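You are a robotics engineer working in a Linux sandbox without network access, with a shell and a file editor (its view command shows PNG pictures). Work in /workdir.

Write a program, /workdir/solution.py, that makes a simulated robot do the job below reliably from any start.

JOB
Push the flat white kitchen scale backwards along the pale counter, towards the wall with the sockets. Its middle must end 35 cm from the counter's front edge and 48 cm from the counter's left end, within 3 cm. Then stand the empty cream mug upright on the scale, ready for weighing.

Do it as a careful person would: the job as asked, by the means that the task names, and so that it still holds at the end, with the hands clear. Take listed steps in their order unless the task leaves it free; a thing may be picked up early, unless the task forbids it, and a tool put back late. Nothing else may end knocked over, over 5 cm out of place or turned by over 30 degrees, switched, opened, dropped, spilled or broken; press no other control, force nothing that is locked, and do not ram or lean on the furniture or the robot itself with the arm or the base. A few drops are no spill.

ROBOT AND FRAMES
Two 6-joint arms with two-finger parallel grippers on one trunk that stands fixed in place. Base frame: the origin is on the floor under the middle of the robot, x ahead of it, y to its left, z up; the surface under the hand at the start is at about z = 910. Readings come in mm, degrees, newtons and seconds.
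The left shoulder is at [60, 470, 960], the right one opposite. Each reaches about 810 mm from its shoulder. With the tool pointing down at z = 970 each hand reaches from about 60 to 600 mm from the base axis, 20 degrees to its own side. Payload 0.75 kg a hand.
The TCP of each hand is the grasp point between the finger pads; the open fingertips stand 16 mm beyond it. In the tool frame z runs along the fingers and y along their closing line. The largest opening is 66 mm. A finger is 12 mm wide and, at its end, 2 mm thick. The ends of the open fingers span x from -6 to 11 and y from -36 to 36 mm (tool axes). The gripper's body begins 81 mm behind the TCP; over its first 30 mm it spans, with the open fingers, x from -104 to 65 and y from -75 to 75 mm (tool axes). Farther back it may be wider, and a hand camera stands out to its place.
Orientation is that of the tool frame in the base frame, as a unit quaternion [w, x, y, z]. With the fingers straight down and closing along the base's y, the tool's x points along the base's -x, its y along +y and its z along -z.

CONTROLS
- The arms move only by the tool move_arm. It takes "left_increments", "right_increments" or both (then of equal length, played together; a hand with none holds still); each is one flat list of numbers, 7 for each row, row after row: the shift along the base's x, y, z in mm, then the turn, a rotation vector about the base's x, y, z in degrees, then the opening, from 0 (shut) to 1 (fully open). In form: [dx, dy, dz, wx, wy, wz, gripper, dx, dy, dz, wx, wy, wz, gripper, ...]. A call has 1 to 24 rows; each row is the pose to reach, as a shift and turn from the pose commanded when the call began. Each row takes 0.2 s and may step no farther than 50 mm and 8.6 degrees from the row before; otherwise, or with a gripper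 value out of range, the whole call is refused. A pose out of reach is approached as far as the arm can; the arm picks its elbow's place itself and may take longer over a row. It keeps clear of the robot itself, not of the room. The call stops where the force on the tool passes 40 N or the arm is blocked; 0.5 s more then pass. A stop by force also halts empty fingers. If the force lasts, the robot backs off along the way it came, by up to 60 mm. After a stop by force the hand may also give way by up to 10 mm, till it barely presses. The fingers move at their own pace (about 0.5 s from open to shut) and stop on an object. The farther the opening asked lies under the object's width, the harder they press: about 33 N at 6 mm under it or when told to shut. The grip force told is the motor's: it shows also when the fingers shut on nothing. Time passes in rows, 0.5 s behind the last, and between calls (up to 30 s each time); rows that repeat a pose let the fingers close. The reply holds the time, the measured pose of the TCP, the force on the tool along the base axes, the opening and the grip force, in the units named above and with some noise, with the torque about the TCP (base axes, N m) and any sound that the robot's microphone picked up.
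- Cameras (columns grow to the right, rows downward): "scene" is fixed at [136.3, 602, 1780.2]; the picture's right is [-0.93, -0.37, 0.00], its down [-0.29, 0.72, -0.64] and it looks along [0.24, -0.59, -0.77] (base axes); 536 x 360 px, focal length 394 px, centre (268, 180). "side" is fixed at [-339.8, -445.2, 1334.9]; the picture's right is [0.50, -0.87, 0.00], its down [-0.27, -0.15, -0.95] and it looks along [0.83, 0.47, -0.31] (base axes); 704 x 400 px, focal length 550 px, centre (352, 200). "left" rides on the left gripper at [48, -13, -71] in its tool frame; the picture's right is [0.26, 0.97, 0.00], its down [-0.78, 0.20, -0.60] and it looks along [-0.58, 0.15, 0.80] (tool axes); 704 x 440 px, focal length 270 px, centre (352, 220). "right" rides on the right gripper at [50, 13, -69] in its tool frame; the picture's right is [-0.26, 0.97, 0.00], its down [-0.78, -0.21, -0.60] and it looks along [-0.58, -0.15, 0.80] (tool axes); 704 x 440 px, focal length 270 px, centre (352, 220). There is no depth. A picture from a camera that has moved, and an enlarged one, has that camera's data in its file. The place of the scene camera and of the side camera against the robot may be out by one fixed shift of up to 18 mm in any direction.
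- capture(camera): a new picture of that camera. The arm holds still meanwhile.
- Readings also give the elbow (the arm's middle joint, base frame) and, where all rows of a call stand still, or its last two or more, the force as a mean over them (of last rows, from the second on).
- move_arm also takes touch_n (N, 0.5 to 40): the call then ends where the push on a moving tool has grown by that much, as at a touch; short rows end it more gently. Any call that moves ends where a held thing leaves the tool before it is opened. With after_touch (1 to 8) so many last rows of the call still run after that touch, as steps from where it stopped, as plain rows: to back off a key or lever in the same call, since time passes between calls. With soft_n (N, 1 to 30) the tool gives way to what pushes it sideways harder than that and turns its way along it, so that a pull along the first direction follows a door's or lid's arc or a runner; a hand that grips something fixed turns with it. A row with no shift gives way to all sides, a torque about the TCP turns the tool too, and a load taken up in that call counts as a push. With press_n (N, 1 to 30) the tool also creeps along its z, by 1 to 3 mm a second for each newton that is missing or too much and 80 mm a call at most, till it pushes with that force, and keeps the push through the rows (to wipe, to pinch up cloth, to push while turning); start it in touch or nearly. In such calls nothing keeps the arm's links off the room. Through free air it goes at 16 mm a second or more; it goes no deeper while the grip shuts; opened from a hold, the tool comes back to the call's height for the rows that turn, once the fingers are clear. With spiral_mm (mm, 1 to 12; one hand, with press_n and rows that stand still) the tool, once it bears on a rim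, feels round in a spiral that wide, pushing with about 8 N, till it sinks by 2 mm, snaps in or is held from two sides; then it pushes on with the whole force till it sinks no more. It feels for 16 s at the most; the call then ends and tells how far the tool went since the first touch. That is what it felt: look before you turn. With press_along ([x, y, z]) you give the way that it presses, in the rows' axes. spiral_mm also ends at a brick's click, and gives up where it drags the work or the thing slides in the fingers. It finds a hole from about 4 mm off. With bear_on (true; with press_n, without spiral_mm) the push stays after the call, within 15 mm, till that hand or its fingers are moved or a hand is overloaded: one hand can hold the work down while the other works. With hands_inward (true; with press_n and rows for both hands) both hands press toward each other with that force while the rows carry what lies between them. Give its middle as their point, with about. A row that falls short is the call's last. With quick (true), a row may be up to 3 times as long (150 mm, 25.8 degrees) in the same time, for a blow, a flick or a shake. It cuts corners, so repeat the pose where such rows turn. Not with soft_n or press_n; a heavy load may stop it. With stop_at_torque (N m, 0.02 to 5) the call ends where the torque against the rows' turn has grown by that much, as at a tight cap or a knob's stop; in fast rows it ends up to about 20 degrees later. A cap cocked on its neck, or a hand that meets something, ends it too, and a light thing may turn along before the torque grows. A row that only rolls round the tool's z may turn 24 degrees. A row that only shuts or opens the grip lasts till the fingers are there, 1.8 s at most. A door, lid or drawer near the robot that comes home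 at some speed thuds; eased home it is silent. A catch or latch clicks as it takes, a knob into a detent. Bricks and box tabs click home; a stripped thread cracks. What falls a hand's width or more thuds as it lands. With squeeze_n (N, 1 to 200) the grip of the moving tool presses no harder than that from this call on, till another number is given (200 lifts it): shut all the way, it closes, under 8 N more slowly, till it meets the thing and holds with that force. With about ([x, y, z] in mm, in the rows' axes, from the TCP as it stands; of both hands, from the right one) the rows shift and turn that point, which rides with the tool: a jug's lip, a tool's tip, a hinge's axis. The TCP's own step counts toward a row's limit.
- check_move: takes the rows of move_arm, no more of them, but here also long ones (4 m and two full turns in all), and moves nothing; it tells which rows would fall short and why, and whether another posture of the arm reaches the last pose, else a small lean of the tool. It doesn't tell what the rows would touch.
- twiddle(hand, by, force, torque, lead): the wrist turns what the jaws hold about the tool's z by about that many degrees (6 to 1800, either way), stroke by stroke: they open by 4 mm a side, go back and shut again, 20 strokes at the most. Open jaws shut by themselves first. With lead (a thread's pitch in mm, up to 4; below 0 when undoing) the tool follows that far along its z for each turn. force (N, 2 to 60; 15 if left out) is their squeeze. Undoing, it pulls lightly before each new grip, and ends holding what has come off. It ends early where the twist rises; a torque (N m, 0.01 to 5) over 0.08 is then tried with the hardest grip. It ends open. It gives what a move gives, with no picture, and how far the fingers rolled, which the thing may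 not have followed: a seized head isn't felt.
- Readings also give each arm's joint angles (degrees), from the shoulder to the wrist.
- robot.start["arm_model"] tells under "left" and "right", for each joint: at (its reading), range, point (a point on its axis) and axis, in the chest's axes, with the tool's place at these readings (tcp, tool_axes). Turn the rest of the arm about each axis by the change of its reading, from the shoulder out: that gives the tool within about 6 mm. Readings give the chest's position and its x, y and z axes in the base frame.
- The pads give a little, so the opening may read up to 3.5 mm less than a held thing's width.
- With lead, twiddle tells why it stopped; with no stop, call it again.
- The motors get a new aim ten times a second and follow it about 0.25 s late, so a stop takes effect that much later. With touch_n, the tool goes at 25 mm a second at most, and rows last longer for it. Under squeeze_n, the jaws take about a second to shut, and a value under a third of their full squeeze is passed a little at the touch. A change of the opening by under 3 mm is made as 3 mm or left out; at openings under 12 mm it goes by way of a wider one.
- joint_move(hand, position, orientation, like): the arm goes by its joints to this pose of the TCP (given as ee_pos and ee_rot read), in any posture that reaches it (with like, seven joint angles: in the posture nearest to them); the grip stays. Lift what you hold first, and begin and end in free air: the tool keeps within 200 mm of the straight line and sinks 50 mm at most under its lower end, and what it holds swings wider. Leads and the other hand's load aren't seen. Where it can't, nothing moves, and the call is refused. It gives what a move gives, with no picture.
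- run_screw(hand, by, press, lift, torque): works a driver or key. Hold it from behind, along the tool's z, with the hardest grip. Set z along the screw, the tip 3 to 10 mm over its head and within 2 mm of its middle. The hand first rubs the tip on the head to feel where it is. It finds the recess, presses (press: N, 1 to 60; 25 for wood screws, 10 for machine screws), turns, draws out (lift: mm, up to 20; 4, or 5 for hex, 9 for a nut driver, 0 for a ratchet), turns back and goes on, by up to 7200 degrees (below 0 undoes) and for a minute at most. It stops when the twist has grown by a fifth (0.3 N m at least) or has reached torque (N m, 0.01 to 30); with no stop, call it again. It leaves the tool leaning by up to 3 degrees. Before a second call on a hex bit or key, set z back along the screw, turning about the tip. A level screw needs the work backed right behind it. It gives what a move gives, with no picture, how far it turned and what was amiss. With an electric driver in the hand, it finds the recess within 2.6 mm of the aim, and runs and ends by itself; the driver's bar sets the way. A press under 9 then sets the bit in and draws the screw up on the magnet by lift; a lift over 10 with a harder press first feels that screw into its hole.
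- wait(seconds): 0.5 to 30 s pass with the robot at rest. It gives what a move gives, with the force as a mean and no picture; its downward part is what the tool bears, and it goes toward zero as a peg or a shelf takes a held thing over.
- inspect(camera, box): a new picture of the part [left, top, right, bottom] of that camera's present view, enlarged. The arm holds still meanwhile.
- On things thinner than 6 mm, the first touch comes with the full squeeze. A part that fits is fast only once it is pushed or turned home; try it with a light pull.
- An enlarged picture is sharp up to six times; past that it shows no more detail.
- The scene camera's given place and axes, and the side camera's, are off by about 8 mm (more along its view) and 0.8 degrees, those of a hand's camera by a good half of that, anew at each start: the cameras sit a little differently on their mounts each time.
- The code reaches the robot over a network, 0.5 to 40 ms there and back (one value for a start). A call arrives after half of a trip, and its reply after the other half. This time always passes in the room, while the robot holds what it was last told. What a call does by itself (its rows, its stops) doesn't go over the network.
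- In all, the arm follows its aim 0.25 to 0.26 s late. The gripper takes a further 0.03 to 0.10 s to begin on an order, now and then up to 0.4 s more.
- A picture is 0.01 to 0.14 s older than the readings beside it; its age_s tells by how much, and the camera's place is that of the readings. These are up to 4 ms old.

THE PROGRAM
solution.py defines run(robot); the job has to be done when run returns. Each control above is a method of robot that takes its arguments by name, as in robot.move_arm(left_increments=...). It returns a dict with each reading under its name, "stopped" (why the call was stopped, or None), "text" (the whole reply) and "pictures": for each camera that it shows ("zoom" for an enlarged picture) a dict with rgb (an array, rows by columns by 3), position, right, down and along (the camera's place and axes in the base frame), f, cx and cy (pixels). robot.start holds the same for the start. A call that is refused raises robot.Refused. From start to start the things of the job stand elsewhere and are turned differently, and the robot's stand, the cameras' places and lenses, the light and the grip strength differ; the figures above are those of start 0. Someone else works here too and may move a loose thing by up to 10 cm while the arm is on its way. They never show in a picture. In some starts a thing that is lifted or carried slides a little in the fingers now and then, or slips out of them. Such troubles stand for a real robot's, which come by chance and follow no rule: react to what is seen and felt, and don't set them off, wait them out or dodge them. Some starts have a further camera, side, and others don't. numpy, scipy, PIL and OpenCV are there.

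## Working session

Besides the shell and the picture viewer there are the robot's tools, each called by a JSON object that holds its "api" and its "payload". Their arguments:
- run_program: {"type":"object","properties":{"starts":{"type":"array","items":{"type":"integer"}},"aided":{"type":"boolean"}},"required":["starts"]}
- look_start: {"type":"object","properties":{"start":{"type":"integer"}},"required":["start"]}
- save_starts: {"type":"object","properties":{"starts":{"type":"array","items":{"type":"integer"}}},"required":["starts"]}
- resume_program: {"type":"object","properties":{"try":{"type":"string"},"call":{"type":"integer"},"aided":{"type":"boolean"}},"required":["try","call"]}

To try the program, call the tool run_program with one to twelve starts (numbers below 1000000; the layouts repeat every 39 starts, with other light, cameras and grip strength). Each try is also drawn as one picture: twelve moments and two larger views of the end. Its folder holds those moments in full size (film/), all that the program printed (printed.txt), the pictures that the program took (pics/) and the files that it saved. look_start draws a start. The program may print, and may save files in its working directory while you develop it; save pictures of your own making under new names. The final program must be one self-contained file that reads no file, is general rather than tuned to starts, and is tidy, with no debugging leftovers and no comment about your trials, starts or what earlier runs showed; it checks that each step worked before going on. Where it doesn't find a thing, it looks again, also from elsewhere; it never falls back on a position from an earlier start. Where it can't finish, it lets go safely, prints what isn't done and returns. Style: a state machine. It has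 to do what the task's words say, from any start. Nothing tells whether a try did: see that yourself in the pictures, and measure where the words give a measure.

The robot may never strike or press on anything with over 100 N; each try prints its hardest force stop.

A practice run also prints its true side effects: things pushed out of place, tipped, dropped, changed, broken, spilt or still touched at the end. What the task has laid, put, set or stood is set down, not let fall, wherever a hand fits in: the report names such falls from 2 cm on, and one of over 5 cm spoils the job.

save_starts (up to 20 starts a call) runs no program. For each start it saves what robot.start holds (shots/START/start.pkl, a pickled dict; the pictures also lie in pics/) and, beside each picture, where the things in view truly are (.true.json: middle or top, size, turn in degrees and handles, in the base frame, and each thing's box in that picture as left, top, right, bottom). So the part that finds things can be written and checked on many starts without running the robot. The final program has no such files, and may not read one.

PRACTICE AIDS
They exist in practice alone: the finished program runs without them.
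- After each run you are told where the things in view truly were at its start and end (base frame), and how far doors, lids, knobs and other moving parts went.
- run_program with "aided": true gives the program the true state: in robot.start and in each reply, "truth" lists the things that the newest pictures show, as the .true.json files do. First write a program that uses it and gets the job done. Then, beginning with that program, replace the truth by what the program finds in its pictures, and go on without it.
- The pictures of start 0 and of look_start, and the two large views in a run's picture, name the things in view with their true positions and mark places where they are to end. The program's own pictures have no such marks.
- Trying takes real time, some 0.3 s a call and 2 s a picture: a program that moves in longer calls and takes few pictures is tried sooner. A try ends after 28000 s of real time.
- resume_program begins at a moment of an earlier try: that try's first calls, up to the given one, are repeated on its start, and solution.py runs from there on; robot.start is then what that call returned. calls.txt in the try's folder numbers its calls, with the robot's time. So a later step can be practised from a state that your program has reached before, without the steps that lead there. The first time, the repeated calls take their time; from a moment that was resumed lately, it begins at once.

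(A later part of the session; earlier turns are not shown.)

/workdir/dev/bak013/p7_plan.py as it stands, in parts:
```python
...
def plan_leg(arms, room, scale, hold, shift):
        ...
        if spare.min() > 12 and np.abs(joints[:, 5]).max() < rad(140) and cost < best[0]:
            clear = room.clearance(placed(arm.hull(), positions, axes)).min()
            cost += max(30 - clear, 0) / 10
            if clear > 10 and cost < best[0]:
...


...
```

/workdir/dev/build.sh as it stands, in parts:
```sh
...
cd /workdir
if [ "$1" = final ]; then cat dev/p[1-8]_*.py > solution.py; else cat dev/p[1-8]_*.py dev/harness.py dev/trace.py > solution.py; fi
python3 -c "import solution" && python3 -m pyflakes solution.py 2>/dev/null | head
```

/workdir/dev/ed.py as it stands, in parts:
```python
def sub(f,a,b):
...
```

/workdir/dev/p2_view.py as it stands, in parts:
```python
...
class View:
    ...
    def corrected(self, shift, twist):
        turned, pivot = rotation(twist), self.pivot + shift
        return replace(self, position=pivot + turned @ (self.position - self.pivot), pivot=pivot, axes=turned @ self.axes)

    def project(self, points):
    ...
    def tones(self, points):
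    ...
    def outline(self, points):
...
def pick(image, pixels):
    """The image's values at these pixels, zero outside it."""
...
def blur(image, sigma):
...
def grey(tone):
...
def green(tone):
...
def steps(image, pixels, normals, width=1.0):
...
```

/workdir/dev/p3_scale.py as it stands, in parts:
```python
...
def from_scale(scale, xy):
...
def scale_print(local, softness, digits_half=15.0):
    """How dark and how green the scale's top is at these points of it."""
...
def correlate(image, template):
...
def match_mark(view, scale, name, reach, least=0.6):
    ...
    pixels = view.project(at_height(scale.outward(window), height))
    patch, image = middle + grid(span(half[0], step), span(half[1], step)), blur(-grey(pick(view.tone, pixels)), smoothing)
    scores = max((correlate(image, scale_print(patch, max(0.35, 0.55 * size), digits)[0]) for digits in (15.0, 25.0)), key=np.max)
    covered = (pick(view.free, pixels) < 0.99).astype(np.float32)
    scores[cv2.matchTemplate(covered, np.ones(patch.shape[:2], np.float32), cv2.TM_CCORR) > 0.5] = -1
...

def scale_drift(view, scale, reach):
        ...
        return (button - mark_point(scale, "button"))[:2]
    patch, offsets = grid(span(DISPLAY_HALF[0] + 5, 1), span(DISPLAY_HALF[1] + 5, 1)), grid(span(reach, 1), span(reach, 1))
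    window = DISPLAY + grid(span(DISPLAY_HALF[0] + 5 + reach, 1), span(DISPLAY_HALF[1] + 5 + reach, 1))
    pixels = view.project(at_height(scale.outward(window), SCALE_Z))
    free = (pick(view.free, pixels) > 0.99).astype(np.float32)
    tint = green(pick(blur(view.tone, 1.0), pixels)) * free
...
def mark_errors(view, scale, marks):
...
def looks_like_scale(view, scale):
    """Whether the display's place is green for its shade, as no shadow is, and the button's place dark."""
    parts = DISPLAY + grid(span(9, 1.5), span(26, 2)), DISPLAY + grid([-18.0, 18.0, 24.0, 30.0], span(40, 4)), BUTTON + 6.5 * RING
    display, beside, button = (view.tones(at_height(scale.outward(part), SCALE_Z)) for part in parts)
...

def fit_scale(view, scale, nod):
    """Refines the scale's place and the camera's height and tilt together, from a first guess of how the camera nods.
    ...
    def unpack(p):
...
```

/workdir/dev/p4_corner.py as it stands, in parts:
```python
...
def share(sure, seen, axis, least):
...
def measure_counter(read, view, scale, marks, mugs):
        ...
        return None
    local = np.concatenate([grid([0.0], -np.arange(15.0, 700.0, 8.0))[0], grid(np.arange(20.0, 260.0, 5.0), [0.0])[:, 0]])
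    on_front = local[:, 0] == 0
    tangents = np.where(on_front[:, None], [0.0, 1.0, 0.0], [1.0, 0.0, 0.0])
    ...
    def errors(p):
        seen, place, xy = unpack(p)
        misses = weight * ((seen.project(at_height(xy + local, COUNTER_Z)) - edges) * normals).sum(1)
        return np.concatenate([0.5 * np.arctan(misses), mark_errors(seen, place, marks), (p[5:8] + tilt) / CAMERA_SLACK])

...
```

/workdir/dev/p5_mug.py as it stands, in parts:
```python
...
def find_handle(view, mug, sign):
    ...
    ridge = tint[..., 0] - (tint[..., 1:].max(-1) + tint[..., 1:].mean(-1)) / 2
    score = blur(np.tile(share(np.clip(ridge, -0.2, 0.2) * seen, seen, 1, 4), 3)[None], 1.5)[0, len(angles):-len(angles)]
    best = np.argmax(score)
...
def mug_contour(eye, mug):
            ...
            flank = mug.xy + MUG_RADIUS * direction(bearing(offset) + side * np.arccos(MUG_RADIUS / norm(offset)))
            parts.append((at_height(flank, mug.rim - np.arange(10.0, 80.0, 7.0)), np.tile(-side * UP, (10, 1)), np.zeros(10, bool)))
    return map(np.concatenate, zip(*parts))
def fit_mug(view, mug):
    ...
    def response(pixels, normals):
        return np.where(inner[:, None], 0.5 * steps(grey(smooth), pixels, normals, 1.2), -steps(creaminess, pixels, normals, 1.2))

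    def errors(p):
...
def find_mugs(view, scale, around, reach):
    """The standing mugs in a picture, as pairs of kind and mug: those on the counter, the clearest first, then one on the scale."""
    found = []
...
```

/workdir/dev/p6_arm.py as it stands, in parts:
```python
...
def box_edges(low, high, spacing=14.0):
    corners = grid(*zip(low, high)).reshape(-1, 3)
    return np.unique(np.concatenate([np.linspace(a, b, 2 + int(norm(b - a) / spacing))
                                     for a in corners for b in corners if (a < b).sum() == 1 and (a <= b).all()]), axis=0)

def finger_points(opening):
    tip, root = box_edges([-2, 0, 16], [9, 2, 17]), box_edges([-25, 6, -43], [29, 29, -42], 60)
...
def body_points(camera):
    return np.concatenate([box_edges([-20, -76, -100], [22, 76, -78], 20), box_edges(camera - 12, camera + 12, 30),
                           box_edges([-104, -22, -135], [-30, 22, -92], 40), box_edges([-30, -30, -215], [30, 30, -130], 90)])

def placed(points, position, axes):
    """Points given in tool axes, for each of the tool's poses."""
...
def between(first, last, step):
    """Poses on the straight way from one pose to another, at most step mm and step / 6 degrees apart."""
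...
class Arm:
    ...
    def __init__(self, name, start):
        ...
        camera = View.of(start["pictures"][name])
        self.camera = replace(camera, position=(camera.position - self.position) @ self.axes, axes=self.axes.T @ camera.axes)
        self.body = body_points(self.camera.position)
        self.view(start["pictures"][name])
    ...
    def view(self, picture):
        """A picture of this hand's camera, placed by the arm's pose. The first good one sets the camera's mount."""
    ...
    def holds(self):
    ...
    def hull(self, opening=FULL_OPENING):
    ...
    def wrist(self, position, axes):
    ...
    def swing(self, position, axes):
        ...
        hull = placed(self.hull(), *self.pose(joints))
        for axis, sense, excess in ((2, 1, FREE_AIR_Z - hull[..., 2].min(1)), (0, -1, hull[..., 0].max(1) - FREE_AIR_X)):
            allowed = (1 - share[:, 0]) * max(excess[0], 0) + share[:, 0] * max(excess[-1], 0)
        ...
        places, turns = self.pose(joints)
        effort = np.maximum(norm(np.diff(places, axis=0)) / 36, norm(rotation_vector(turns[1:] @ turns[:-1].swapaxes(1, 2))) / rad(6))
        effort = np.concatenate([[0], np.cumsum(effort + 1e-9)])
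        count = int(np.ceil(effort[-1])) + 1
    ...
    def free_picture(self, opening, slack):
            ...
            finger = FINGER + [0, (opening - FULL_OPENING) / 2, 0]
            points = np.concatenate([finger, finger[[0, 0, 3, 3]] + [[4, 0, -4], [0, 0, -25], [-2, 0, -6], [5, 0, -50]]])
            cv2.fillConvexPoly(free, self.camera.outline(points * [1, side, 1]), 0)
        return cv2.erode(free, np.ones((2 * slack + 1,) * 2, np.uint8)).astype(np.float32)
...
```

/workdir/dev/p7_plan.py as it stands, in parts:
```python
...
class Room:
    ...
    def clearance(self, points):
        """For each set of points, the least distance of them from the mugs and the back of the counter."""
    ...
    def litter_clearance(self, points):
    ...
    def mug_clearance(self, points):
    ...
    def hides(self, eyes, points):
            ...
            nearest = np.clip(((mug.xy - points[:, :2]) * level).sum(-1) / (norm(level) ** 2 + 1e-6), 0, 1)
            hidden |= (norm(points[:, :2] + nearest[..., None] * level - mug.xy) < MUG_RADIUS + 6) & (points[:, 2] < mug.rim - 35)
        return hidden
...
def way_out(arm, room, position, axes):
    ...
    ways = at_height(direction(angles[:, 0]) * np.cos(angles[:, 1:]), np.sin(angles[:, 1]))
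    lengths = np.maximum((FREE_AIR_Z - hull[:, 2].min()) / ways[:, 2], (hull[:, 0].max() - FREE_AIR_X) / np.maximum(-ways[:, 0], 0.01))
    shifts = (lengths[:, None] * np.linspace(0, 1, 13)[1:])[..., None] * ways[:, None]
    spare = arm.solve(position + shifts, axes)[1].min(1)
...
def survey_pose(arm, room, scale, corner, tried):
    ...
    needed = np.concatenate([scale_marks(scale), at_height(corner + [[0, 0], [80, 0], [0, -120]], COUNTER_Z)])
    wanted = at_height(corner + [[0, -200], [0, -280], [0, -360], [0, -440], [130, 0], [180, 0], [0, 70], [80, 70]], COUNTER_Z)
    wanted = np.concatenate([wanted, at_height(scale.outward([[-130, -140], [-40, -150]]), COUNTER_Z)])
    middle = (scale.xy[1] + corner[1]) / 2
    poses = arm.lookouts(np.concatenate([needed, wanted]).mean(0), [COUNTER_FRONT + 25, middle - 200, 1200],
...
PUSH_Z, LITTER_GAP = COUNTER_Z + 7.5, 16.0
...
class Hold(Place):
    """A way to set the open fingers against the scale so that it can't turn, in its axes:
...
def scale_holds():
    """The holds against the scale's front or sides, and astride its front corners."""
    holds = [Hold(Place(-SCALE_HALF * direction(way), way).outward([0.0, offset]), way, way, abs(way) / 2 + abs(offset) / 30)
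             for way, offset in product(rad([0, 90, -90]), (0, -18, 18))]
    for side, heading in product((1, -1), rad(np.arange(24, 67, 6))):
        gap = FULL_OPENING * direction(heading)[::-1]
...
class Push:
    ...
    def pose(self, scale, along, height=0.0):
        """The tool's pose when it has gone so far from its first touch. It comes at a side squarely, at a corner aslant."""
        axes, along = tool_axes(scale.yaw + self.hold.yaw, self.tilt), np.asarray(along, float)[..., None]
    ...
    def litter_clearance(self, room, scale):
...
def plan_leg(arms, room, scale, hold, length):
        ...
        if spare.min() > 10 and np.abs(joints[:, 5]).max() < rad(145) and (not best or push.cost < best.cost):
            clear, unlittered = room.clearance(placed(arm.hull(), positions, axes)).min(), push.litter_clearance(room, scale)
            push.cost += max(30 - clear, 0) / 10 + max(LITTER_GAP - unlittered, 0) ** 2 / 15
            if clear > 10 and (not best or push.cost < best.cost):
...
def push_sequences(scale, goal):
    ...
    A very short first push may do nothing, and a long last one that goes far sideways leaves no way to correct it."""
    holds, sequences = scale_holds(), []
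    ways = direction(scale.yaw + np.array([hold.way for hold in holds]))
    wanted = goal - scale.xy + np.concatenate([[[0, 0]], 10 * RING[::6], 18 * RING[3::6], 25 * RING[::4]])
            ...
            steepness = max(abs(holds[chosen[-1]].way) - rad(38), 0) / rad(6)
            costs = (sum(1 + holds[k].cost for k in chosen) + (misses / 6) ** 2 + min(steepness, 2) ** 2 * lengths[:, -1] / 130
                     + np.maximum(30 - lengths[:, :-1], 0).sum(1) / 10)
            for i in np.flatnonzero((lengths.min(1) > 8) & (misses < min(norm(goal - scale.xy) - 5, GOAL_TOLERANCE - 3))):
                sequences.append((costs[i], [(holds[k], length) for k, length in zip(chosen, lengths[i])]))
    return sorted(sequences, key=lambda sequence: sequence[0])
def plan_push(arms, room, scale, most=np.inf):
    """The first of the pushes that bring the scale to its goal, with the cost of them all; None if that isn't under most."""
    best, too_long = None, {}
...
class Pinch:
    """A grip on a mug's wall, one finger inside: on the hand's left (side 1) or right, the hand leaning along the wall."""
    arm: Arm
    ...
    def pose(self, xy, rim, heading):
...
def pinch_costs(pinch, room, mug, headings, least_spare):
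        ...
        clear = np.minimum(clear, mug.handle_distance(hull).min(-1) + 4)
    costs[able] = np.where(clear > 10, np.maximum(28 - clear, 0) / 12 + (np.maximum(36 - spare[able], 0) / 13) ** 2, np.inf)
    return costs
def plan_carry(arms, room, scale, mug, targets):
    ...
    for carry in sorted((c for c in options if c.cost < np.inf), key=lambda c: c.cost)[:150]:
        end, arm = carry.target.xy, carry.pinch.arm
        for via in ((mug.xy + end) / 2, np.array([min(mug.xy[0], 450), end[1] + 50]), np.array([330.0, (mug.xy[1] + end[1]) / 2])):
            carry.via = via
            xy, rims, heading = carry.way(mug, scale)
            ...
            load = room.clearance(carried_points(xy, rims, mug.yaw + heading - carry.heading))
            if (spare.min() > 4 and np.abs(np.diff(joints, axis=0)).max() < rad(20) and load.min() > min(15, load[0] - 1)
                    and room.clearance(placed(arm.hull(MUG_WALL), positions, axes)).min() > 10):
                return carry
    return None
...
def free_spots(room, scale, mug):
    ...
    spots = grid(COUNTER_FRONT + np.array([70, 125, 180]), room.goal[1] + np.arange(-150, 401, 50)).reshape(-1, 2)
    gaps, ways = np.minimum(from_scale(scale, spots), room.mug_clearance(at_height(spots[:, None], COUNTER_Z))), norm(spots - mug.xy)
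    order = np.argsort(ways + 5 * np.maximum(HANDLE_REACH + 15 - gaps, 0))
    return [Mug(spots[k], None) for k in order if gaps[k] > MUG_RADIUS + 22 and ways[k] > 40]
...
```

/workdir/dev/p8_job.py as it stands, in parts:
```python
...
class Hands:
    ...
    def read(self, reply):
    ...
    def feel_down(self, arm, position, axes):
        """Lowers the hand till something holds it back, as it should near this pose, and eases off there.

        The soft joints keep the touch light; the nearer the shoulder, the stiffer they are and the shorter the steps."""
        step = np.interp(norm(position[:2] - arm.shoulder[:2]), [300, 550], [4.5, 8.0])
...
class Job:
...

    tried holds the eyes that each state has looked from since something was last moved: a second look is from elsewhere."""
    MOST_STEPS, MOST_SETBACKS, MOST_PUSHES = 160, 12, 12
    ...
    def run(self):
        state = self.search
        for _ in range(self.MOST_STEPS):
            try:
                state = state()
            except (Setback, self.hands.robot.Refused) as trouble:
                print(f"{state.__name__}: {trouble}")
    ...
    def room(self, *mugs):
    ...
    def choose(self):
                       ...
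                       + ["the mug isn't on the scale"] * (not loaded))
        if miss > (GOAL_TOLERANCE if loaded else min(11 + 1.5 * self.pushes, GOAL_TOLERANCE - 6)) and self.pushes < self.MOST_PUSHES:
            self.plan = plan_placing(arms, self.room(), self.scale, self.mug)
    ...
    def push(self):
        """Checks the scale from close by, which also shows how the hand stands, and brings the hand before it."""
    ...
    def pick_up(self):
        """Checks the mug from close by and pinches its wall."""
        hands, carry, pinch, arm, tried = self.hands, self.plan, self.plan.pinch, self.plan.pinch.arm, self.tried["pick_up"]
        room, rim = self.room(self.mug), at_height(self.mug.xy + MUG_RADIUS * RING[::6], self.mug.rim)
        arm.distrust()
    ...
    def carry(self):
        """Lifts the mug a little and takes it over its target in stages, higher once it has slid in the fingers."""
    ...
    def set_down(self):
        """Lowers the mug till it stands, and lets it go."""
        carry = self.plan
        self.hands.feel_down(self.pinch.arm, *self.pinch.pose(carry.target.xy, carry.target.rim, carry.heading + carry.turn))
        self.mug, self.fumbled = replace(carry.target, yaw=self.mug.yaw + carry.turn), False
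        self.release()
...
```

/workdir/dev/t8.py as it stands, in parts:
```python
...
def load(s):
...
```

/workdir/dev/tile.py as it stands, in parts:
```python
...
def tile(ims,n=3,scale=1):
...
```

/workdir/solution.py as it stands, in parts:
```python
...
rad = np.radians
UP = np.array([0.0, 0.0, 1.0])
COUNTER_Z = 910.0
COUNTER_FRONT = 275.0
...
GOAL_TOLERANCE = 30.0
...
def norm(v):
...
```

```bash
cd /workdir && cat > /tmp/e13.py <<'E'
import sys; sys.path.insert(0,'dev')
from ed import *
f='p2_view.py'
sub(f,'''        turned, pivot = rotation(twist), self.pivot + shift
        return replace(self, position=pivot + turned @ (self.position - self.pivot), pivot=pivot, axes=turned @ self.axes)''',
'''        turned, pivot = rotation(twist), self.pivot + shift
        position = pivot + turned @ (self.position - self.pivot)
        return replace(self, position=position, pivot=pivot, axes=turned @ self.axes)''')
f='p3_scale.py'
between(f,'''    patch, image = middle + grid''','''    covered = (pick''','''    patch = middle + grid(span(half[0], step), span(half[1], step))
    image = blur(-grey(pick(view.tone, pixels)), smoothing)
    templates = [scale_print(patch, max(0.35, 0.55 * size), digits_half)[0] for digits_half in (15.0, 25.0)]
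    scores = max((correlate(image, template) for template in templates), key=np.max)
''')
between(f,'''    patch, offsets = grid(span(DISPLAY_HALF''','''    pixels = view.project(at_height(scale.outward(window), SCALE_Z))
    free''','''    patch, offsets, window = (grid(span(x, 1), span(y, 1))
                              for x, y in (DISPLAY_HALF + 5, (reach, reach), DISPLAY_HALF + 5 + reach))
''')
sub(f,'''    pixels = view.project(at_height(scale.outward(window), SCALE_Z))
    free''','''    pixels = view.project(at_height(scale.outward(DISPLAY + window), SCALE_Z))
    free''')
between(f,'''    parts = DISPLAY + grid(span(9''','''def fit_scale''','''    parts = (DISPLAY + grid(span(9, 1.5), span(26, 2)), DISPLAY + grid([-18.0, 18.0, 24.0, 30.0], span(40, 4)),
             BUTTON + 6.5 * RING)
    display, beside, button = (view.tones(at_height(scale.outward(part), SCALE_Z)) for part in parts)
    if min(len(display), len(beside)) < 5:
        return False
    white = np.median(grey(beside))
    shade = max(white - np.percentile(grey(display), 70), 0)
    return (np.median(green(display)) - np.median(green(beside)) > 0.012 + 0.05 * shade
            and (len(button) < 5 or white - np.median(grey(button)) > 0.3))


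''')
f='p4_corner.py'
sub(f,'''[0], grid(np.arange(20.0, 260.0, 5.0), [0.0])[:, 0]])''','''[0],
                            grid(np.arange(20.0, 260.0, 5.0), [0.0])[:, 0]])''')
sub(f,'''        return np.concatenate([0.5 * np.arctan(misses), mark_errors(seen, place, marks), (p[5:8] + tilt) / CAMERA_SLACK])''',
'''        off_reading = (p[5:8] + tilt) / CAMERA_SLACK
        return np.concatenate([0.5 * np.arctan(misses), mark_errors(seen, place, marks), off_reading])''')
sub(f,'''    seen, place, xy = unpack(p)
    return replace(seen, free=read.free), place, xy, np.sqrt(np.trace(spread[:2, :2] + spread[3:5, 3:5] - 2 * spread[:2, 3:5]))''',
'''    doubt = np.sqrt(np.trace(spread[:2, :2] + spread[3:5, 3:5] - 2 * spread[:2, 3:5]))
    seen, place, xy = unpack(p)
    return replace(seen, free=read.free), place, xy, doubt''')
f='p5_mug.py'
sub(f,'''    score = blur(np.tile(share(np.clip(ridge, -0.2, 0.2) * seen, seen, 1, 4), 3)[None], 1.5)[0, len(angles):-len(angles)]''',
'''    score = share(np.clip(ridge, -0.2, 0.2) * seen, seen, 1, 4)
    score = blur(np.tile(score, 3)[None], 1.5)[0, len(angles):-len(angles)]''')
sub(f,'''            parts.append((at_height(flank, mug.rim - np.arange(10.0, 80.0, 7.0)), np.tile(-side * UP, (10, 1)), np.zeros(10, bool)))''',
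'''            points = at_height(flank, mug.rim - np.arange(10.0, 80.0, 7.0))
            parts.append((points, np.tile(-side * UP, (len(points), 1)), np.zeros(len(points), bool)))''')
sub(f,'''0.5 * steps(grey(smooth), pixels, normals, 1.2), -steps(creaminess''','''0.5 * steps(grey(smooth), pixels, normals, 1.2),
                        -steps(creaminess''')
sub(f,'''    """The standing mugs in a picture, as pairs of kind and mug: those on the counter, the clearest first, then one on the scale."""''',
'''    """Pairs of kind and mug: those that stand on the counter, the clearest first, then one on the scale."""''')
f='p6_arm.py'
between(f,'''    return np.unique(np.concatenate([np.linspace(a, b''','''def finger_points''','''    edges = [np.linspace(a, b, 2 + int(norm(b - a) / spacing))
             for a in corners for b in corners if (a < b).sum() == 1 and (a <= b).all()]
    return np.unique(np.concatenate(edges), axis=0)


''')
between(f,'''    return np.concatenate([box_edges([-20, -76''','''def placed''','''    """Points on the gripper's housing, its camera, its motor and the wrist."""
    return np.concatenate([box_edges([-20, -76, -100], [22, 76, -78], 20),
                           box_edges(camera - 12, camera + 12, 30),
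                           box_edges([-104, -22, -135], [-30, 22, -92], 40),
                           box_edges([-30, -30, -215], [30, 30, -130], 90)])


''')
sub(f,'''(camera.position - self.position) @ self.axes, axes=self.axes.T @ camera.axes)''','''(camera.position - self.position) @ self.axes,
                              axes=self.axes.T @ camera.axes)''')
sub(f,'''        for axis, sense, excess in ((2, 1, FREE_AIR_Z - hull[..., 2].min(1)), (0, -1, hull[..., 0].max(1) - FREE_AIR_X)):''',
'''        too_low, too_far = FREE_AIR_Z - hull[..., 2].min(1), hull[..., 0].max(1) - FREE_AIR_X
        for axis, sense, excess in ((2, 1, too_low), (0, -1, too_far)):''')
sub(f,'''/ 36, norm(rotation_vector(turns[1:]''','''/ 36,
                            norm(rotation_vector(turns[1:]''')
sub(f,'''            points = np.concatenate([finger, finger[[0, 0, 3, 3]] + [[4, 0, -4], [0, 0, -25], [-2, 0, -6], [5, 0, -50]]])
            cv2.fillConvexPoly(free, self.camera.outline(points * [1, side, 1]), 0)''',
'''            root = finger[[0, 0, 3, 3]] + [[4, 0, -4], [0, 0, -25], [-2, 0, -6], [5, 0, -50]]
            cv2.fillConvexPoly(free, self.camera.outline(np.concatenate([finger, root]) * [1, side, 1]), 0)''')
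f='p7_plan.py'
sub(f,'''            hidden |= (norm(points[:, :2] + nearest[..., None] * level - mug.xy) < MUG_RADIUS + 6) & (points[:, 2] < mug.rim - 35)''',
'''            gaps = norm(points[:, :2] + nearest[..., None] * level - mug.xy)
            hidden |= (gaps < MUG_RADIUS + 6) & (points[:, 2] < mug.rim - 35)''')
sub(f,'''/ ways[:, 2], (hull[:, 0].max()''','''/ ways[:, 2],
                         (hull[:, 0].max()''')
between(f,'''    wanted = at_height(corner + [[0, -200]''','''    middle = (scale.xy[1]''','''    edges = corner + [[0, -200], [0, -280], [0, -360], [0, -440], [130, 0], [180, 0], [0, 70], [80, 70]]
    wanted = at_height(np.concatenate([edges, scale.outward([[-130, -140], [-40, -150]])]), COUNTER_Z)
''')
between(f,'''    holds = [Hold(Place(-SCALE_HALF''','''    for side, heading in''','''    holds = []
    for way, offset in product(rad([0, 90, -90]), (0, -18, 18)):
        middle = Place(-SCALE_HALF * direction(way), way).outward([0.0, offset])
        holds.append(Hold(middle, way, way, abs(way) / 2 + abs(offset) / 30))
''')
sub(f,'''"""The tool's pose when it has gone so far from its first touch. It comes at a side squarely, at a corner aslant."""''',
'''"""The tool's pose so far from its first touch. It comes at a side squarely, at a corner aslant."""''')
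sub(f,'''            clear, unlittered = room.clearance(placed(arm.hull(), positions, axes)).min(), push.litter_clearance(room, scale)
            push.cost += max(30 - clear, 0) / 10 + max(LITTER_GAP - unlittered, 0) ** 2 / 15''',
'''            clear = room.clearance(placed(arm.hull(), positions, axes)).min()
            push.cost += max(30 - clear, 0) / 10 + max(LITTER_GAP - push.litter_clearance(room, scale), 0) ** 2 / 15''')
between(f,'''            costs = (sum(1 + holds[k].cost''','''                sequences.append''','''            costs = (sum(1 + holds[k].cost for k in chosen) + (misses / 6) ** 2
                     + min(steepness, 2) ** 2 * lengths[:, -1] / 130 + np.maximum(30 - lengths[:, :-1], 0).sum(1) / 10)
            for i in np.flatnonzero((lengths.min(1) > 8) & (misses < worst_miss)):
''')
sub(f,'''    holds, sequences = scale_holds(), []
''','''    holds, sequences, worst_miss = scale_holds(), [], min(norm(goal - scale.xy) - 5, GOAL_TOLERANCE - 3)
''')
sub(f,'''"""The first of the pushes that bring the scale to its goal, with the cost of them all; None if that isn't under most."""''',
'''"""The first of the pushes that bring the scale to its goal, with the cost of all; None unless that is under most."""'''.replace("The first of the pushes that bring the scale to its goal","The first of the pushes to the goal"))
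sub(f,'''"""A grip on a mug's wall, one finger inside: on the hand's left (side 1) or right, the hand leaning along the wall."""''',
'''"""A grip on a mug's wall, one finger inside, on the hand's left (side 1) or right; the hand leans along it."""''')
sub(f,'''    costs[able] = np.where(clear > 10, np.maximum(28 - clear, 0) / 12 + (np.maximum(36 - spare[able], 0) / 13) ** 2, np.inf)''',
'''    strain = (np.maximum(36 - spare[able], 0) / 13) ** 2
    costs[able] = np.where(clear > 10, np.maximum(28 - clear, 0) / 12 + strain, np.inf)''')
sub(f,'''        end, arm = carry.target.xy, carry.pinch.arm
        for via in ((mug.xy + end) / 2, np.array([min(mug.xy[0], 450), end[1] + 50]), np.array([330.0, (mug.xy[1] + end[1]) / 2])):
''','''        end, midway, arm = carry.target.xy, (mug.xy + carry.target.xy) / 2, carry.pinch.arm
        for via in np.array([midway, [min(mug.xy[0], COUNTER_FRONT + 175), end[1] + 50], [COUNTER_FRONT + 55, midway[1]]]):
'''.replace("[min(mug.xy[0], COUNTER_FRONT + 175), end[1] + 50], [COUNTER","[min(mug.xy[0], COUNTER_FRONT + 175), end[1] + 50],\n                             [COUNTER"))
sub(f,'''< rad(20) and load.min() > min(15, load[0] - 1)
''','''< rad(20)
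                    and load.min() > min(15, load[0] - 1)
''')
sub(f,'''    gaps, ways = np.minimum(from_scale(scale, spots), room.mug_clearance(at_height(spots[:, None], COUNTER_Z))), norm(spots - mug.xy)
''','''    gaps = np.minimum(from_scale(scale, spots), room.mug_clearance(at_height(spots[:, None], COUNTER_Z)))
    ways = norm(spots - mug.xy)
''')
f='p8_job.py'
sub(f,'''The soft joints keep the touch light; the nearer the shoulder, the stiffer they are and the shorter the steps."""''','''The soft joints keep the touch light; near the shoulder they are stiffer, so the steps are shorter there."""''')
sub(f,'''tried holds the eyes that each state has looked from since something was last moved: a second look is from elsewhere."""''','''tried holds where each state has looked from since something was last moved, so that it looks from elsewhere."""''')
sub(f,'''        if miss > (GOAL_TOLERANCE if loaded else min(11 + 1.5 * self.pushes, GOAL_TOLERANCE - 6)) and self.pushes < self.MOST_PUSHES:''',
'''        good_enough = GOAL_TOLERANCE if loaded else min(11 + 1.5 * self.pushes, GOAL_TOLERANCE - 6)
        if miss > good_enough and self.pushes < self.MOST_PUSHES:''')
sub(f,'''        hands, carry, pinch, arm, tried = self.hands, self.plan, self.plan.pinch, self.plan.pinch.arm, self.tried["pick_up"]
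''','''        hands, carry, tried = self.hands, self.plan, self.tried["pick_up"]
        pinch, arm = carry.pinch, carry.pinch.arm
''')
sub(f,'''        carry = self.plan
        self.hands.feel_down(self.pinch.arm, *self.pinch.pose(carry.target.xy, carry.target.rim, carry.heading + carry.turn))
        self.mug, self.fumbled = replace(carry.target,''','''        carry, target = self.plan, self.plan.target
        self.hands.feel_down(self.pinch.arm, *self.pinch.pose(target.xy, target.rim, carry.heading + carry.turn))
        self.mug, self.fumbled = replace(target,''')
sub(f,'''        state = self.search
''','''        # A picture that makes no sense can also show as an error in the numerics.
        troubles = Setback, self.hands.robot.Refused, ValueError, IndexError, cv2.error
        state = self.search
''')
s=open('dev/p8_job.py').read().replace('except (Setback, self.hands.robot.Refused) as trouble','except troubles as trouble'); open('dev/p8_job.py','w').write(s)
import glob
P=sorted(glob.glob('dev/p[1-8]_*.py'))
for k,p in enumerate(P):
    s=open(p).read().strip('\n'); open(p,'w').write(('\n\n' if k else '')+s+'\n')
E
python3 /tmp/e13.py && dev/build.sh final && grep -n '.\{121,\}' solution.py; grep -n -B3 '^# -----' solution.py | grep -c '^[0-9]*-$'; grep -c '^# -----' solution.py; python3 - <<'E'
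import re
s=open('/workdir/solution.py').read()
print('triple blank',len(re.findall(r'\n\n\n\n',s)),'trailing',len(re.findall(r' \n',s)))
E
sed -n '/^class Job/,/what is known/p' solution.py
```

```text
22
11
triple blank 0 trailing 0
class Job:
    """The state machine. Each state is a method that gives the next state, or None at the end.

    tried holds where each state has looked from since something was last moved, so that it looks from elsewhere."""
    MOST_STEPS, MOST_SETBACKS, MOST_PUSHES = 160, 12, 12

    def __init__(self, robot):
        self.hands = Hands(robot)
        self.scale = self.goal = self.mug = self.plan = self.pinch = None
        self.mug_seen = self.fumbled = False
        self.other_mugs, self.litter, self.corners, self.glares = [], [], [], []
        self.tried = defaultdict(list)
        self.pushes = self.setbacks = 0
        self.undone = ["the scale isn't at its place", "the mug isn't on the scale"]

    def run(self):
        # A picture that makes no sense can also show as an error in the numerics.
        troubles = Setback, self.hands.robot.Refused, ValueError, IndexError, cv2.error
        state = self.search
        for _ in range(self.MOST_STEPS):
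            try:
                state = state()
            except troubles as trouble:
                print(f"{state.__name__}: {trouble}")
                self.setbacks += 1
                state = self.recover if self.setbacks <= self.MOST_SETBACKS else None
            if state is None:
                break
        for step in (self.let_go, self.park):
            try:
                step()
            except troubles as trouble:
                print(f"{step.__name__}: {trouble}")
        print("Not done: " + "; ".join(self.undone) if self.undone else "Done.")

    # ------------------------------------------------------------ what is known
```

```bash
cd /workdir && wc solution.py && python -c "import solution; print('ok')" && ls dev
```

```text
 1781 10980 90574 solution.py
ok
bak013
bak016
bak018
base.py
build.sh
data.py
ed.py
exp1.py
exp2.py
exp3.py
exp4.py
hack_drop.py
harness.py
jump.py
lag.py
m1.py
m2.py
m3.py
p1_head.py
p2_view.py
p3_scale.py
p4_corner.py
p5_mug.py
p6_arm.py
p7_plan.py
p8_job.py
show.py
sum.sh
t1.py
t10.py
t11.py
t12.py
t13.py
t14.py
t15.py
t16.py
t17.py
t18.py
t19.py
t2.py
t20.py
t21.py
t22.py
t23.py
t24.py
t25.py
t26.py
t27.py
t28.py
t29.py
t3.py
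t30.py
t31.py
t32.py
t33.py
t34.py
t35.py
t36.py
t37.py
t38.py
t39.py
t4.py
t40.py
t41.py
t42.py
t43.py
t44.py
t45.py
t46.py
t47.py
t48.py
t49.py
t5.py
t50.py
t51.py
t52.py
t53.py
t54.py
t55.py
t56.py
t57.py
t58.py
t59.py
t6.py
t60.py
t61.py
t7.py
t8.py
t9.py
tile.py
tr.py
trace.py
```

```bash
cd /workdir && sed -n 1,420p solution.py
```

```text
"""Pushes the kitchen scale to its place on the counter, then stands the cream mug on it.

Lengths are in mm and angles in radians, in the base frame unless a name says otherwise.
The arms' readings are a little off, so every contact is aimed from a close picture in which
the thing itself shows how the hand really stands.
"""
from collections import defaultdict
from contextlib import suppress
from dataclasses import dataclass, replace
from itertools import permutations, product

import cv2
import numpy as np
from scipy.optimize import least_squares
from scipy.spatial.transform import Rotation

rad = np.radians
UP = np.array([0.0, 0.0, 1.0])

COUNTER_Z = 910.0
COUNTER_FRONT = 275.0
LAMP_HEIGHT = 1400.0
FREE_AIR_X, FREE_AIR_Z = 520.0, COUNTER_Z + 145.0

# The front edge is rounded: its middle lies this far behind the outline that shows from above.
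EDGE_ROUNDING = 8.0
GOAL_FROM_CORNER = np.array([350.0 + EDGE_ROUNDING, -480.0])
GOAL_TOLERANCE = 30.0

# The scale's own axes: x from the display to the logo, y to the left, origin in its middle.
SCALE_HALF = np.array([110.0, 85.0])
SCALE_CORNER_RADIUS = 20.0
SCALE_Z = COUNTER_Z + 18.0
DISPLAY, DISPLAY_HALF = np.array([-86.0, 0.0]), np.array([12.0, 30.0])
BUTTON, BUTTON_RADIUS = np.array([-86.0, -55.0]), 8.8
LOGO, LOGO_HALF = np.array([92.0, 0.0]), np.array([3.0, 20.5])

MUG_RADIUS, MUG_WALL, MUG_HEIGHT, HANDLE_REACH = 39.0, 4.0, 95.0, 77.0
MUG_DEPTH = 89.0

# Corners of the open finger on the tool's +y side: back root, back tip, front tip, front root.
FINGER = np.array([[18.0, 63.0, -42.0], [8.4, 33.0, 16.0], [-2.0, 33.0, 16.0], [-23.0, 38.5, -42.0]])
FULL_OPENING = 66.0

# How far a hand's camera may be from its reading: in height, and tilted about x and y.
CAMERA_SLACK = np.array([6.0, rad(3), rad(3)])
# How far the places may differ that two postures give for one thing.
FRAME_SLACK = 16.0


# ---------------------------------------------------------------- geometry

def turn(axis, angle):
    """Rotation matrices about the x (0), y (1) or z (2) axis."""
    angle = np.asarray(angle, float)
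    i, j = (axis + 1) % 3, (axis + 2) % 3
    m = np.zeros(angle.shape + (3, 3))
    m[..., axis, axis] = 1.0
    m[..., i, i] = m[..., j, j] = np.cos(angle)
    m[..., j, i], m[..., i, j] = np.sin(angle), -np.sin(angle)
    return m


def rotation(vector):
    return Rotation.from_rotvec(vector).as_matrix()


def rotation_vector(matrix):
    return Rotation.from_matrix(matrix).as_rotvec()


def wrap(angle):
    return (angle + np.pi) % (2 * np.pi) - np.pi


def norm(v):
    return np.linalg.norm(v, axis=-1)


def unit(v):
    return v / np.maximum(norm(v), 1e-9)[..., None]


def direction(angle):
    return np.stack([np.cos(angle), np.sin(angle)], -1)


RING = direction(np.arange(48) * 2 * np.pi / 48)


def bearing(v):
    return np.arctan2(v[..., 1], v[..., 0])


def at_height(xy, z):
    xy = np.asarray(xy, float)
    return np.stack(np.broadcast_arrays(xy[..., 0], xy[..., 1], z), -1)


def grid(*axes):
    return np.stack(np.meshgrid(*axes, indexing="ij"), -1)


def span(half, step):
    count = int(round(half / step))
    return np.arange(-count, count + 1) * float(step)


@dataclass
class Place:
    """A position and a heading on the counter."""
    xy: np.ndarray
    yaw: float = 0.0

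    def outward(self, local):
        return self.xy + np.asarray(local) @ turn(2, self.yaw)[:2, :2].T

    def inward(self, xy):
        return (np.asarray(xy) - self.xy) @ turn(2, self.yaw)[:2, :2]


@dataclass
class Mug(Place):
    """A standing mug: its axis, the bearing of its handle (None if unknown) and its rim's height."""
    rim: float = COUNTER_Z + MUG_HEIGHT

    def distance(self, points):
        above = points[..., 2] - self.rim
        body = np.hypot(np.maximum(norm(points[..., :2] - self.xy) - MUG_RADIUS, 0), np.maximum(above, 0))
        return np.minimum(body, self.handle_distance(points))

    def handle_distance(self, points):
        if self.yaw is None:
            level = norm(points[..., :2] - self.xy) - HANDLE_REACH
        else:
            local = self.inward(points[..., :2])
            level = np.hypot(local[..., 0] - np.clip(local[..., 0], MUG_RADIUS, HANDLE_REACH - 6), local[..., 1]) - 6
        return np.hypot(np.maximum(level, 0), np.maximum(points[..., 2] - self.rim + 8, 0))


# ---------------------------------------------------------------- pictures

@dataclass
class View:
    """A picture with its camera. tone is the logarithm of the colours, which evens out the light;
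    free is one where the picture may be used; pivot is the TCP, about which the camera's errors turn it."""
    tone: np.ndarray
    position: np.ndarray
    pivot: np.ndarray
    axes: np.ndarray
    focal: float
    centre: np.ndarray
    free: np.ndarray

    @classmethod
    def of(cls, picture):
        tone = np.log(np.asarray(picture["rgb"], np.float32) + 10.0)
        axes = np.array([picture["right"], picture["down"], picture["along"]], float).T
        position = np.array(picture["position"], float)
        return cls(tone, position, position, rotation(rotation_vector(axes)), picture["f"],
                   np.array([picture["cx"], picture["cy"]]) - 0.5, np.ones(tone.shape[:2], np.float32))

    def corrected(self, shift, twist):
        turned, pivot = rotation(twist), self.pivot + shift
        position = pivot + turned @ (self.position - self.pivot)
        return replace(self, position=position, pivot=pivot, axes=turned @ self.axes)

    def project(self, points):
        local = (points - self.position) @ self.axes
        return self.centre + self.focal * local[..., :2] / np.maximum(local[..., 2:], 1e-3)

    def sees(self, points):
        return pick(self.free, self.project(points)) > 0.99

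    def tones(self, points):
        return pick(self.tone, self.project(points))[self.sees(points)]

    def outline(self, points):
        return cv2.convexHull(np.clip(self.project(points.reshape(-1, 3)), -2e4, 2e4).astype(np.int32))

    def without(self, points):
        """The view with what lies within these points left out."""
        return replace(self, free=cv2.fillConvexPoly(self.free.copy(), self.outline(points), 0))

    def pixel_size(self, point):
        return float((point - self.position) @ self.axes[:, 2]) / self.focal


def pick(image, pixels):
    """The image's values at these pixels, zero outside it."""
    flat = np.clip(pixels, -1e4, 1e4).reshape(-1, 2).astype(np.float32)
    rows = np.pad(flat, ((0, -len(flat) % 1024), (0, 0))).reshape(-1, 1024, 2)
    values = cv2.remap(image, rows, None, cv2.INTER_LINEAR)
    return values.reshape((-1,) + image.shape[2:])[:len(flat)].reshape(pixels.shape[:-1] + image.shape[2:])


def blur(image, sigma):
    return cv2.GaussianBlur(image, (0, 0), sigma)


def grey(tone):
    return tone.mean(-1)


def green(tone):
    return tone[..., 1] - (tone[..., 0] + tone[..., 2]) / 2


def yellow(tone):
    return (tone[..., 0] + tone[..., 1]) / 2 - tone[..., 2]


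def peak_offset(before, peak, after):
    """Where a parabola through three samples peaks, from the middle one."""
    return np.clip(0.5 * (after - before) / np.maximum(2 * peak - before - after, 1e-9), -0.5, 0.5)


def across(view, points, tangents):
    """Pixels of points on a contour and the contour's normals in the picture."""
    pixels = view.project(points)
    along = unit(view.project(points + 0.5 * tangents) - pixels)
    return pixels, np.stack([along[..., 1], -along[..., 0]], -1)


def steps(image, pixels, normals, width=1.0):
    return pick(image, pixels + width * normals) - pick(image, pixels - width * normals)


def nearest_edges(response, pixels, normals, reach):
    """Where the response peaks along each normal, within reach pixels, and how strongly."""
    offsets = span(reach + 0.5, 0.5)
    values = response(pixels[:, None] + offsets[:, None] * normals[:, None], normals[:, None])
    best = 1 + np.argmax((values * np.exp(-0.5 * (offsets / reach) ** 2))[:, 1:-1], 1)
    before, peak, after = (values[np.arange(len(best)), best + k] for k in (-1, 0, 1))
    return pixels + (offsets[best] + 0.5 * peak_offset(before, peak, after))[:, None] * normals, peak


def find_glare(view):
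    """The lamp's mirror image, far under the counter, from the dazzling spot that it makes on it; or None."""
    cells = at_height(grid(COUNTER_FRONT + np.arange(0, 400, 4.0), view.position[1] + span(300, 4)), COUNTER_Z)
    brightness = blur(pick(view.tone.min(-1), view.project(cells)) * view.sees(cells), 2.0)
    spot = cells[np.unravel_index(np.argmax(brightness), brightness.shape)]
    if brightness.max() < max(np.log(235), np.median(brightness[view.sees(cells)]) + 0.2):
        return None
    return spot + (spot - view.position) * LAMP_HEIGHT / (view.position[2] - COUNTER_Z)


def finger_contour():
    """Points and tangents on the fingers' outlines near their tips, the finger to their right."""
    points, tangents = [], []
    for side in (1, -1):
        root, back, front, toe = FINGER * [1, side, 1]
        for a, b, reach in ((back, root, 0.5), (front, back, 0.8), (front, toe, 0.4)):
            sense = -side if b is toe else side
            for share in np.linspace(0.2 if b is back else 0.04, reach, 9):
                points.append(a + share * (b - a))
                tangents.append(sense * unit(b - a))
    return np.array(points), np.array(tangents)


def mount_shift(view):
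    """How far a hand's camera (a view in tool axes) is off its mount, from the open fingers; or None."""
    image = grey(blur(view.tone, 1.0))
    points, tangents = finger_contour()
    shifts = grid(span(14, 1.25), span(12, 1.25), span(16, 2)).reshape(-1, 3)
    pixels, normals = across(view, points - shifts[:, None], tangents)
    score = np.minimum(steps(image, pixels, normals, 3.5), 0.6).mean(1)
    shift = shifts[np.argmax(score)]
    for reach in (4, 2):
        pixels, normals = across(view, points - shift, tangents)
        edges, strength = nearest_edges(lambda p, n: steps(image, p, n), pixels, normals, reach)
        weight = np.clip(strength / 0.3, 0, 1)
        fit = least_squares(lambda s: weight * ((view.project(points - s) - edges) * normals).sum(1),
                            shift, loss="cauchy")
        shift = fit.x
    agree = ((strength > 0.2) & (np.abs(fit.fun) < 1.5)).reshape(6, -1).mean(1)
    return shift if agree.min() > 0.5 and agree.mean() > 0.8 else None


# ---------------------------------------------------------------- finding the scale

def scale_outline(count=48, margin=0.0):
    ring = direction((np.arange(count) + 0.5) * 2 * np.pi / count)
    return np.sign(ring) * (SCALE_HALF - SCALE_CORNER_RADIUS) + (SCALE_CORNER_RADIUS + margin) * ring


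def from_scale(scale, xy):
    return norm(np.maximum(np.abs(scale.inward(xy)) - SCALE_HALF, 0))


def scale_print(local, softness, digits_half=15.0):
    """How dark and how green the scale's top is at these points of it."""
    def box(middle, half):
        return np.prod(1 / (1 + np.exp(np.clip((np.abs(local - middle) - half) / softness, -30, 30))), -1)

    def disc(middle, radius):
        return 1 / (1 + np.exp(np.clip((norm(local - middle) - radius) / softness, -30, 30)))

    display, digits = box(DISPLAY, DISPLAY_HALF), box(DISPLAY, [7.0, digits_half])
    dark = (0.35 * display + 0.4 * digits + 1.2 * disc(BUTTON, BUTTON_RADIUS) - 0.5 * disc(BUTTON, 3.5)
            + 0.35 * box(LOGO, LOGO_HALF))
    return dark.astype(np.float32), display.astype(np.float32)


def correlate(image, template):
    return cv2.matchTemplate(np.ascontiguousarray(image, np.float32), template, cv2.TM_CCOEFF_NORMED)


def scale_candidates(view, around, reach):
    """Likely places of the scale with their scores, by its green display with the dark button beside it."""
    step, middle = 2.5, DISPLAY + [0.0, -17.0]
    smooth = blur(view.tone, 0.7)
    cells = around + grid(span(reach[0], step), span(reach[1], step))
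    pixels = view.project(at_height(cells, SCALE_Z))
    free = (pick(view.free, pixels) > 0.99).astype(np.float32)
    greenness = green(pick(smooth, pixels)) * free
    greenness = free * (blur(greenness, 3) / (blur(free, 3) + 1e-3) - blur(greenness, 16) / (blur(free, 16) + 1e-3))
    peaks = np.argwhere((greenness == cv2.dilate(greenness, np.ones((15, 15)))) & (greenness > 0.005))
    dark, display = scale_print(middle + grid(span(17.5, step), span(55, step)), 1.0)
    window = middle + grid(span(17.5 + 10, step), span(55 + 25, step)) - DISPLAY
    yaws = rad(np.arange(-180, 180, 6))
    found = []
    for peak in sorted(map(tuple, peaks), key=lambda p: -greenness[p])[:25]:
        points = cells[peak] + np.einsum("kij,abj->kabi", turn(2, yaws)[:, :2, :2], window)
        tones = pick(smooth, view.project(at_height(points, SCALE_Z)))
        scores = np.array([correlate(-grey(t), dark) + correlate(green(t), display) for t in tones]) / 2
        k, i, j = np.unravel_index(np.argmax(scores), scores.shape)
        offset = (np.array([i, j]) - (np.array(scores.shape[1:]) - 1) / 2) * step
        found.append((scores[k, i, j], Place(Place(cells[peak], yaws[k]).outward(offset - DISPLAY), yaws[k])))
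    return sorted(found, key=lambda f: -f[0])


# Marks on the scale's top: middle, height, half size of the patch round it, blur for matching.
SCALE_MARKS = {"left end": (DISPLAY + [0, 28], SCALE_Z, (17, 9), 1.0),
               "right end": (DISPLAY - [0, 26], SCALE_Z, (17, 7.5), 1.0),
               "button": (BUTTON, SCALE_Z + 1.8, (13, 13), 1.0),
               "logo": (LOGO, SCALE_Z, (9, 30), 2.0)}


def mark_point(scale, name):
    return at_height(scale.outward(SCALE_MARKS[name][0]), SCALE_MARKS[name][1])


def match_mark(view, scale, name, reach, least=0.6):
    """The point at which one of the scale's marks shows, within reach mm of its expected place; or None."""
    middle, height, half, smoothing = SCALE_MARKS[name]
    step, size = 0.5, view.pixel_size(mark_point(scale, name))
    window = middle + grid(span(half[0] + reach, step), span(half[1] + reach, step))
    pixels = view.project(at_height(scale.outward(window), height))
    patch = middle + grid(span(half[0], step), span(half[1], step))
    image = blur(-grey(pick(view.tone, pixels)), smoothing)
    templates = [scale_print(patch, max(0.35, 0.55 * size), digits_half)[0] for digits_half in (15.0, 25.0)]
    scores = max((correlate(image, template) for template in templates), key=np.max)
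    covered = (pick(view.free, pixels) < 0.99).astype(np.float32)
    scores[cv2.matchTemplate(covered, np.ones(patch.shape[:2], np.float32), cv2.TM_CCORR) > 0.5] = -1
    i, j = np.unravel_index(np.argmax(scores), scores.shape)
    if not (0 < i < len(scores) - 1 and 0 < j < len(scores[0]) - 1 and scores[i, j] > least):
        return None
    cell = np.array([i + peak_offset(*scores[i - 1:i + 2, j]), j + peak_offset(*scores[i, j - 1:j + 2])])
    return at_height(scale.outward(middle + (cell - (np.array(scores.shape) - 1) / 2) * step), height)


def scale_drift(view, scale, reach):
    """How far the scale's button, or else its green display, lies from where it should.

    None if it isn't within reach of there; zero if the picture covers neither place."""
    button = match_mark(view, scale, "button", reach, 0.7)
    if button is not None:
        return (button - mark_point(scale, "button"))[:2]
    patch, offsets, window = (grid(span(x, 1), span(y, 1))
                              for x, y in (DISPLAY_HALF + 5, (reach, reach), DISPLAY_HALF + 5 + reach))
    pixels = view.project(at_height(scale.outward(DISPLAY + window), SCALE_Z))
    free = (pick(view.free, pixels) > 0.99).astype(np.float32)
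    tint = green(pick(blur(view.tone, 1.0), pixels)) * free
    inside = (np.abs(patch) <= DISPLAY_HALF).all(-1).astype(np.float32)
    (within, covered), (around, rim) = ([cv2.matchTemplate(image, part, cv2.TM_CCORR) for image in (tint, free)]
                                        for part in (inside, 1 - inside))
    if covered[reach, reach] < 0.55 * inside.sum():
        return None if view.sees(mark_point(scale, "button") + at_height(22 * RING, 0.0)).all() else np.zeros(2)
    score = within / np.maximum(covered, 0.5 * inside.sum()) - around / np.maximum(rim, 1)
    offset = offsets[np.unravel_index(np.argmax(score), score.shape)]
    return scale.outward(offset) - scale.xy if score.max() > 0.015 and np.abs(offset).max() < reach else None


def mark_errors(view, scale, marks):
    noise = 0.45 + 0.05 / abs(view.pixel_size(at_height(scale.xy, SCALE_Z)))
    return np.concatenate([view.project(mark_point(scale, name)) - pixel for name, pixel in marks.items()]) / noise


def looks_like_scale(view, scale):
    """Whether the display's place is green for its shade, as no shadow is, and the button's place dark."""
    parts = (DISPLAY + grid(span(9, 1.5), span(26, 2)), DISPLAY + grid([-18.0, 18.0, 24.0, 30.0], span(40, 4)),
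             BUTTON + 6.5 * RING)
    display, beside, button = (view.tones(at_height(scale.outward(part), SCALE_Z)) for part in parts)
    if min(len(display), len(beside)) < 5:
        return False
    white = np.median(grey(beside))
    shade = max(white - np.percentile(grey(display), 70), 0)
    return (np.median(green(display)) - np.median(green(beside)) > 0.012 + 0.05 * shade
            and (len(button) < 5 or white - np.median(grey(button)) > 0.3))


def fit_scale(view, scale, nod):
    """Refines the scale's place and the camera's height and tilt together, from a first guess of how the camera nods.

    Gives the fit's merit, the corrected view, the place and the pixels of the marks that were found; or None."""
    def unpack(p):
        return view.corrected(p[3] * UP, [p[4], p[5], 0.0]), Place(p[:2], p[2])

    twist = nod * unit(np.cross(UP, mark_point(scale, "button") - view.position))
    rays = (at_height(scale.outward([DISPLAY, BUTTON]), SCALE_Z) - view.position) @ rotation(twist).T
    eye = view.corrected(0.0, twist).position
    display, button = eye[:2] + rays[:, :2] * (SCALE_Z - eye[2]) / np.minimum(rays[:, 2:], -1.0)
    yaw = bearing(button - display) - bearing(BUTTON - DISPLAY)
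    p = np.array([*Place(display, yaw).outward(-DISPLAY), wrap(yaw), 0.0, *twist[:2]])
    found = None
    for reaches in ((9, 9, 9, 0), (3, 3, 3, 45), (2, 2, 2, 3)):
        points = {name: match_mark(*unpack(p), name, reach) for name, reach in zip(SCALE_MARKS, reaches) if reach}
        marks = {name: unpack(p)[0].project(point) for name, point in points.items() if point is not None}
        if len(marks) < 2:
```

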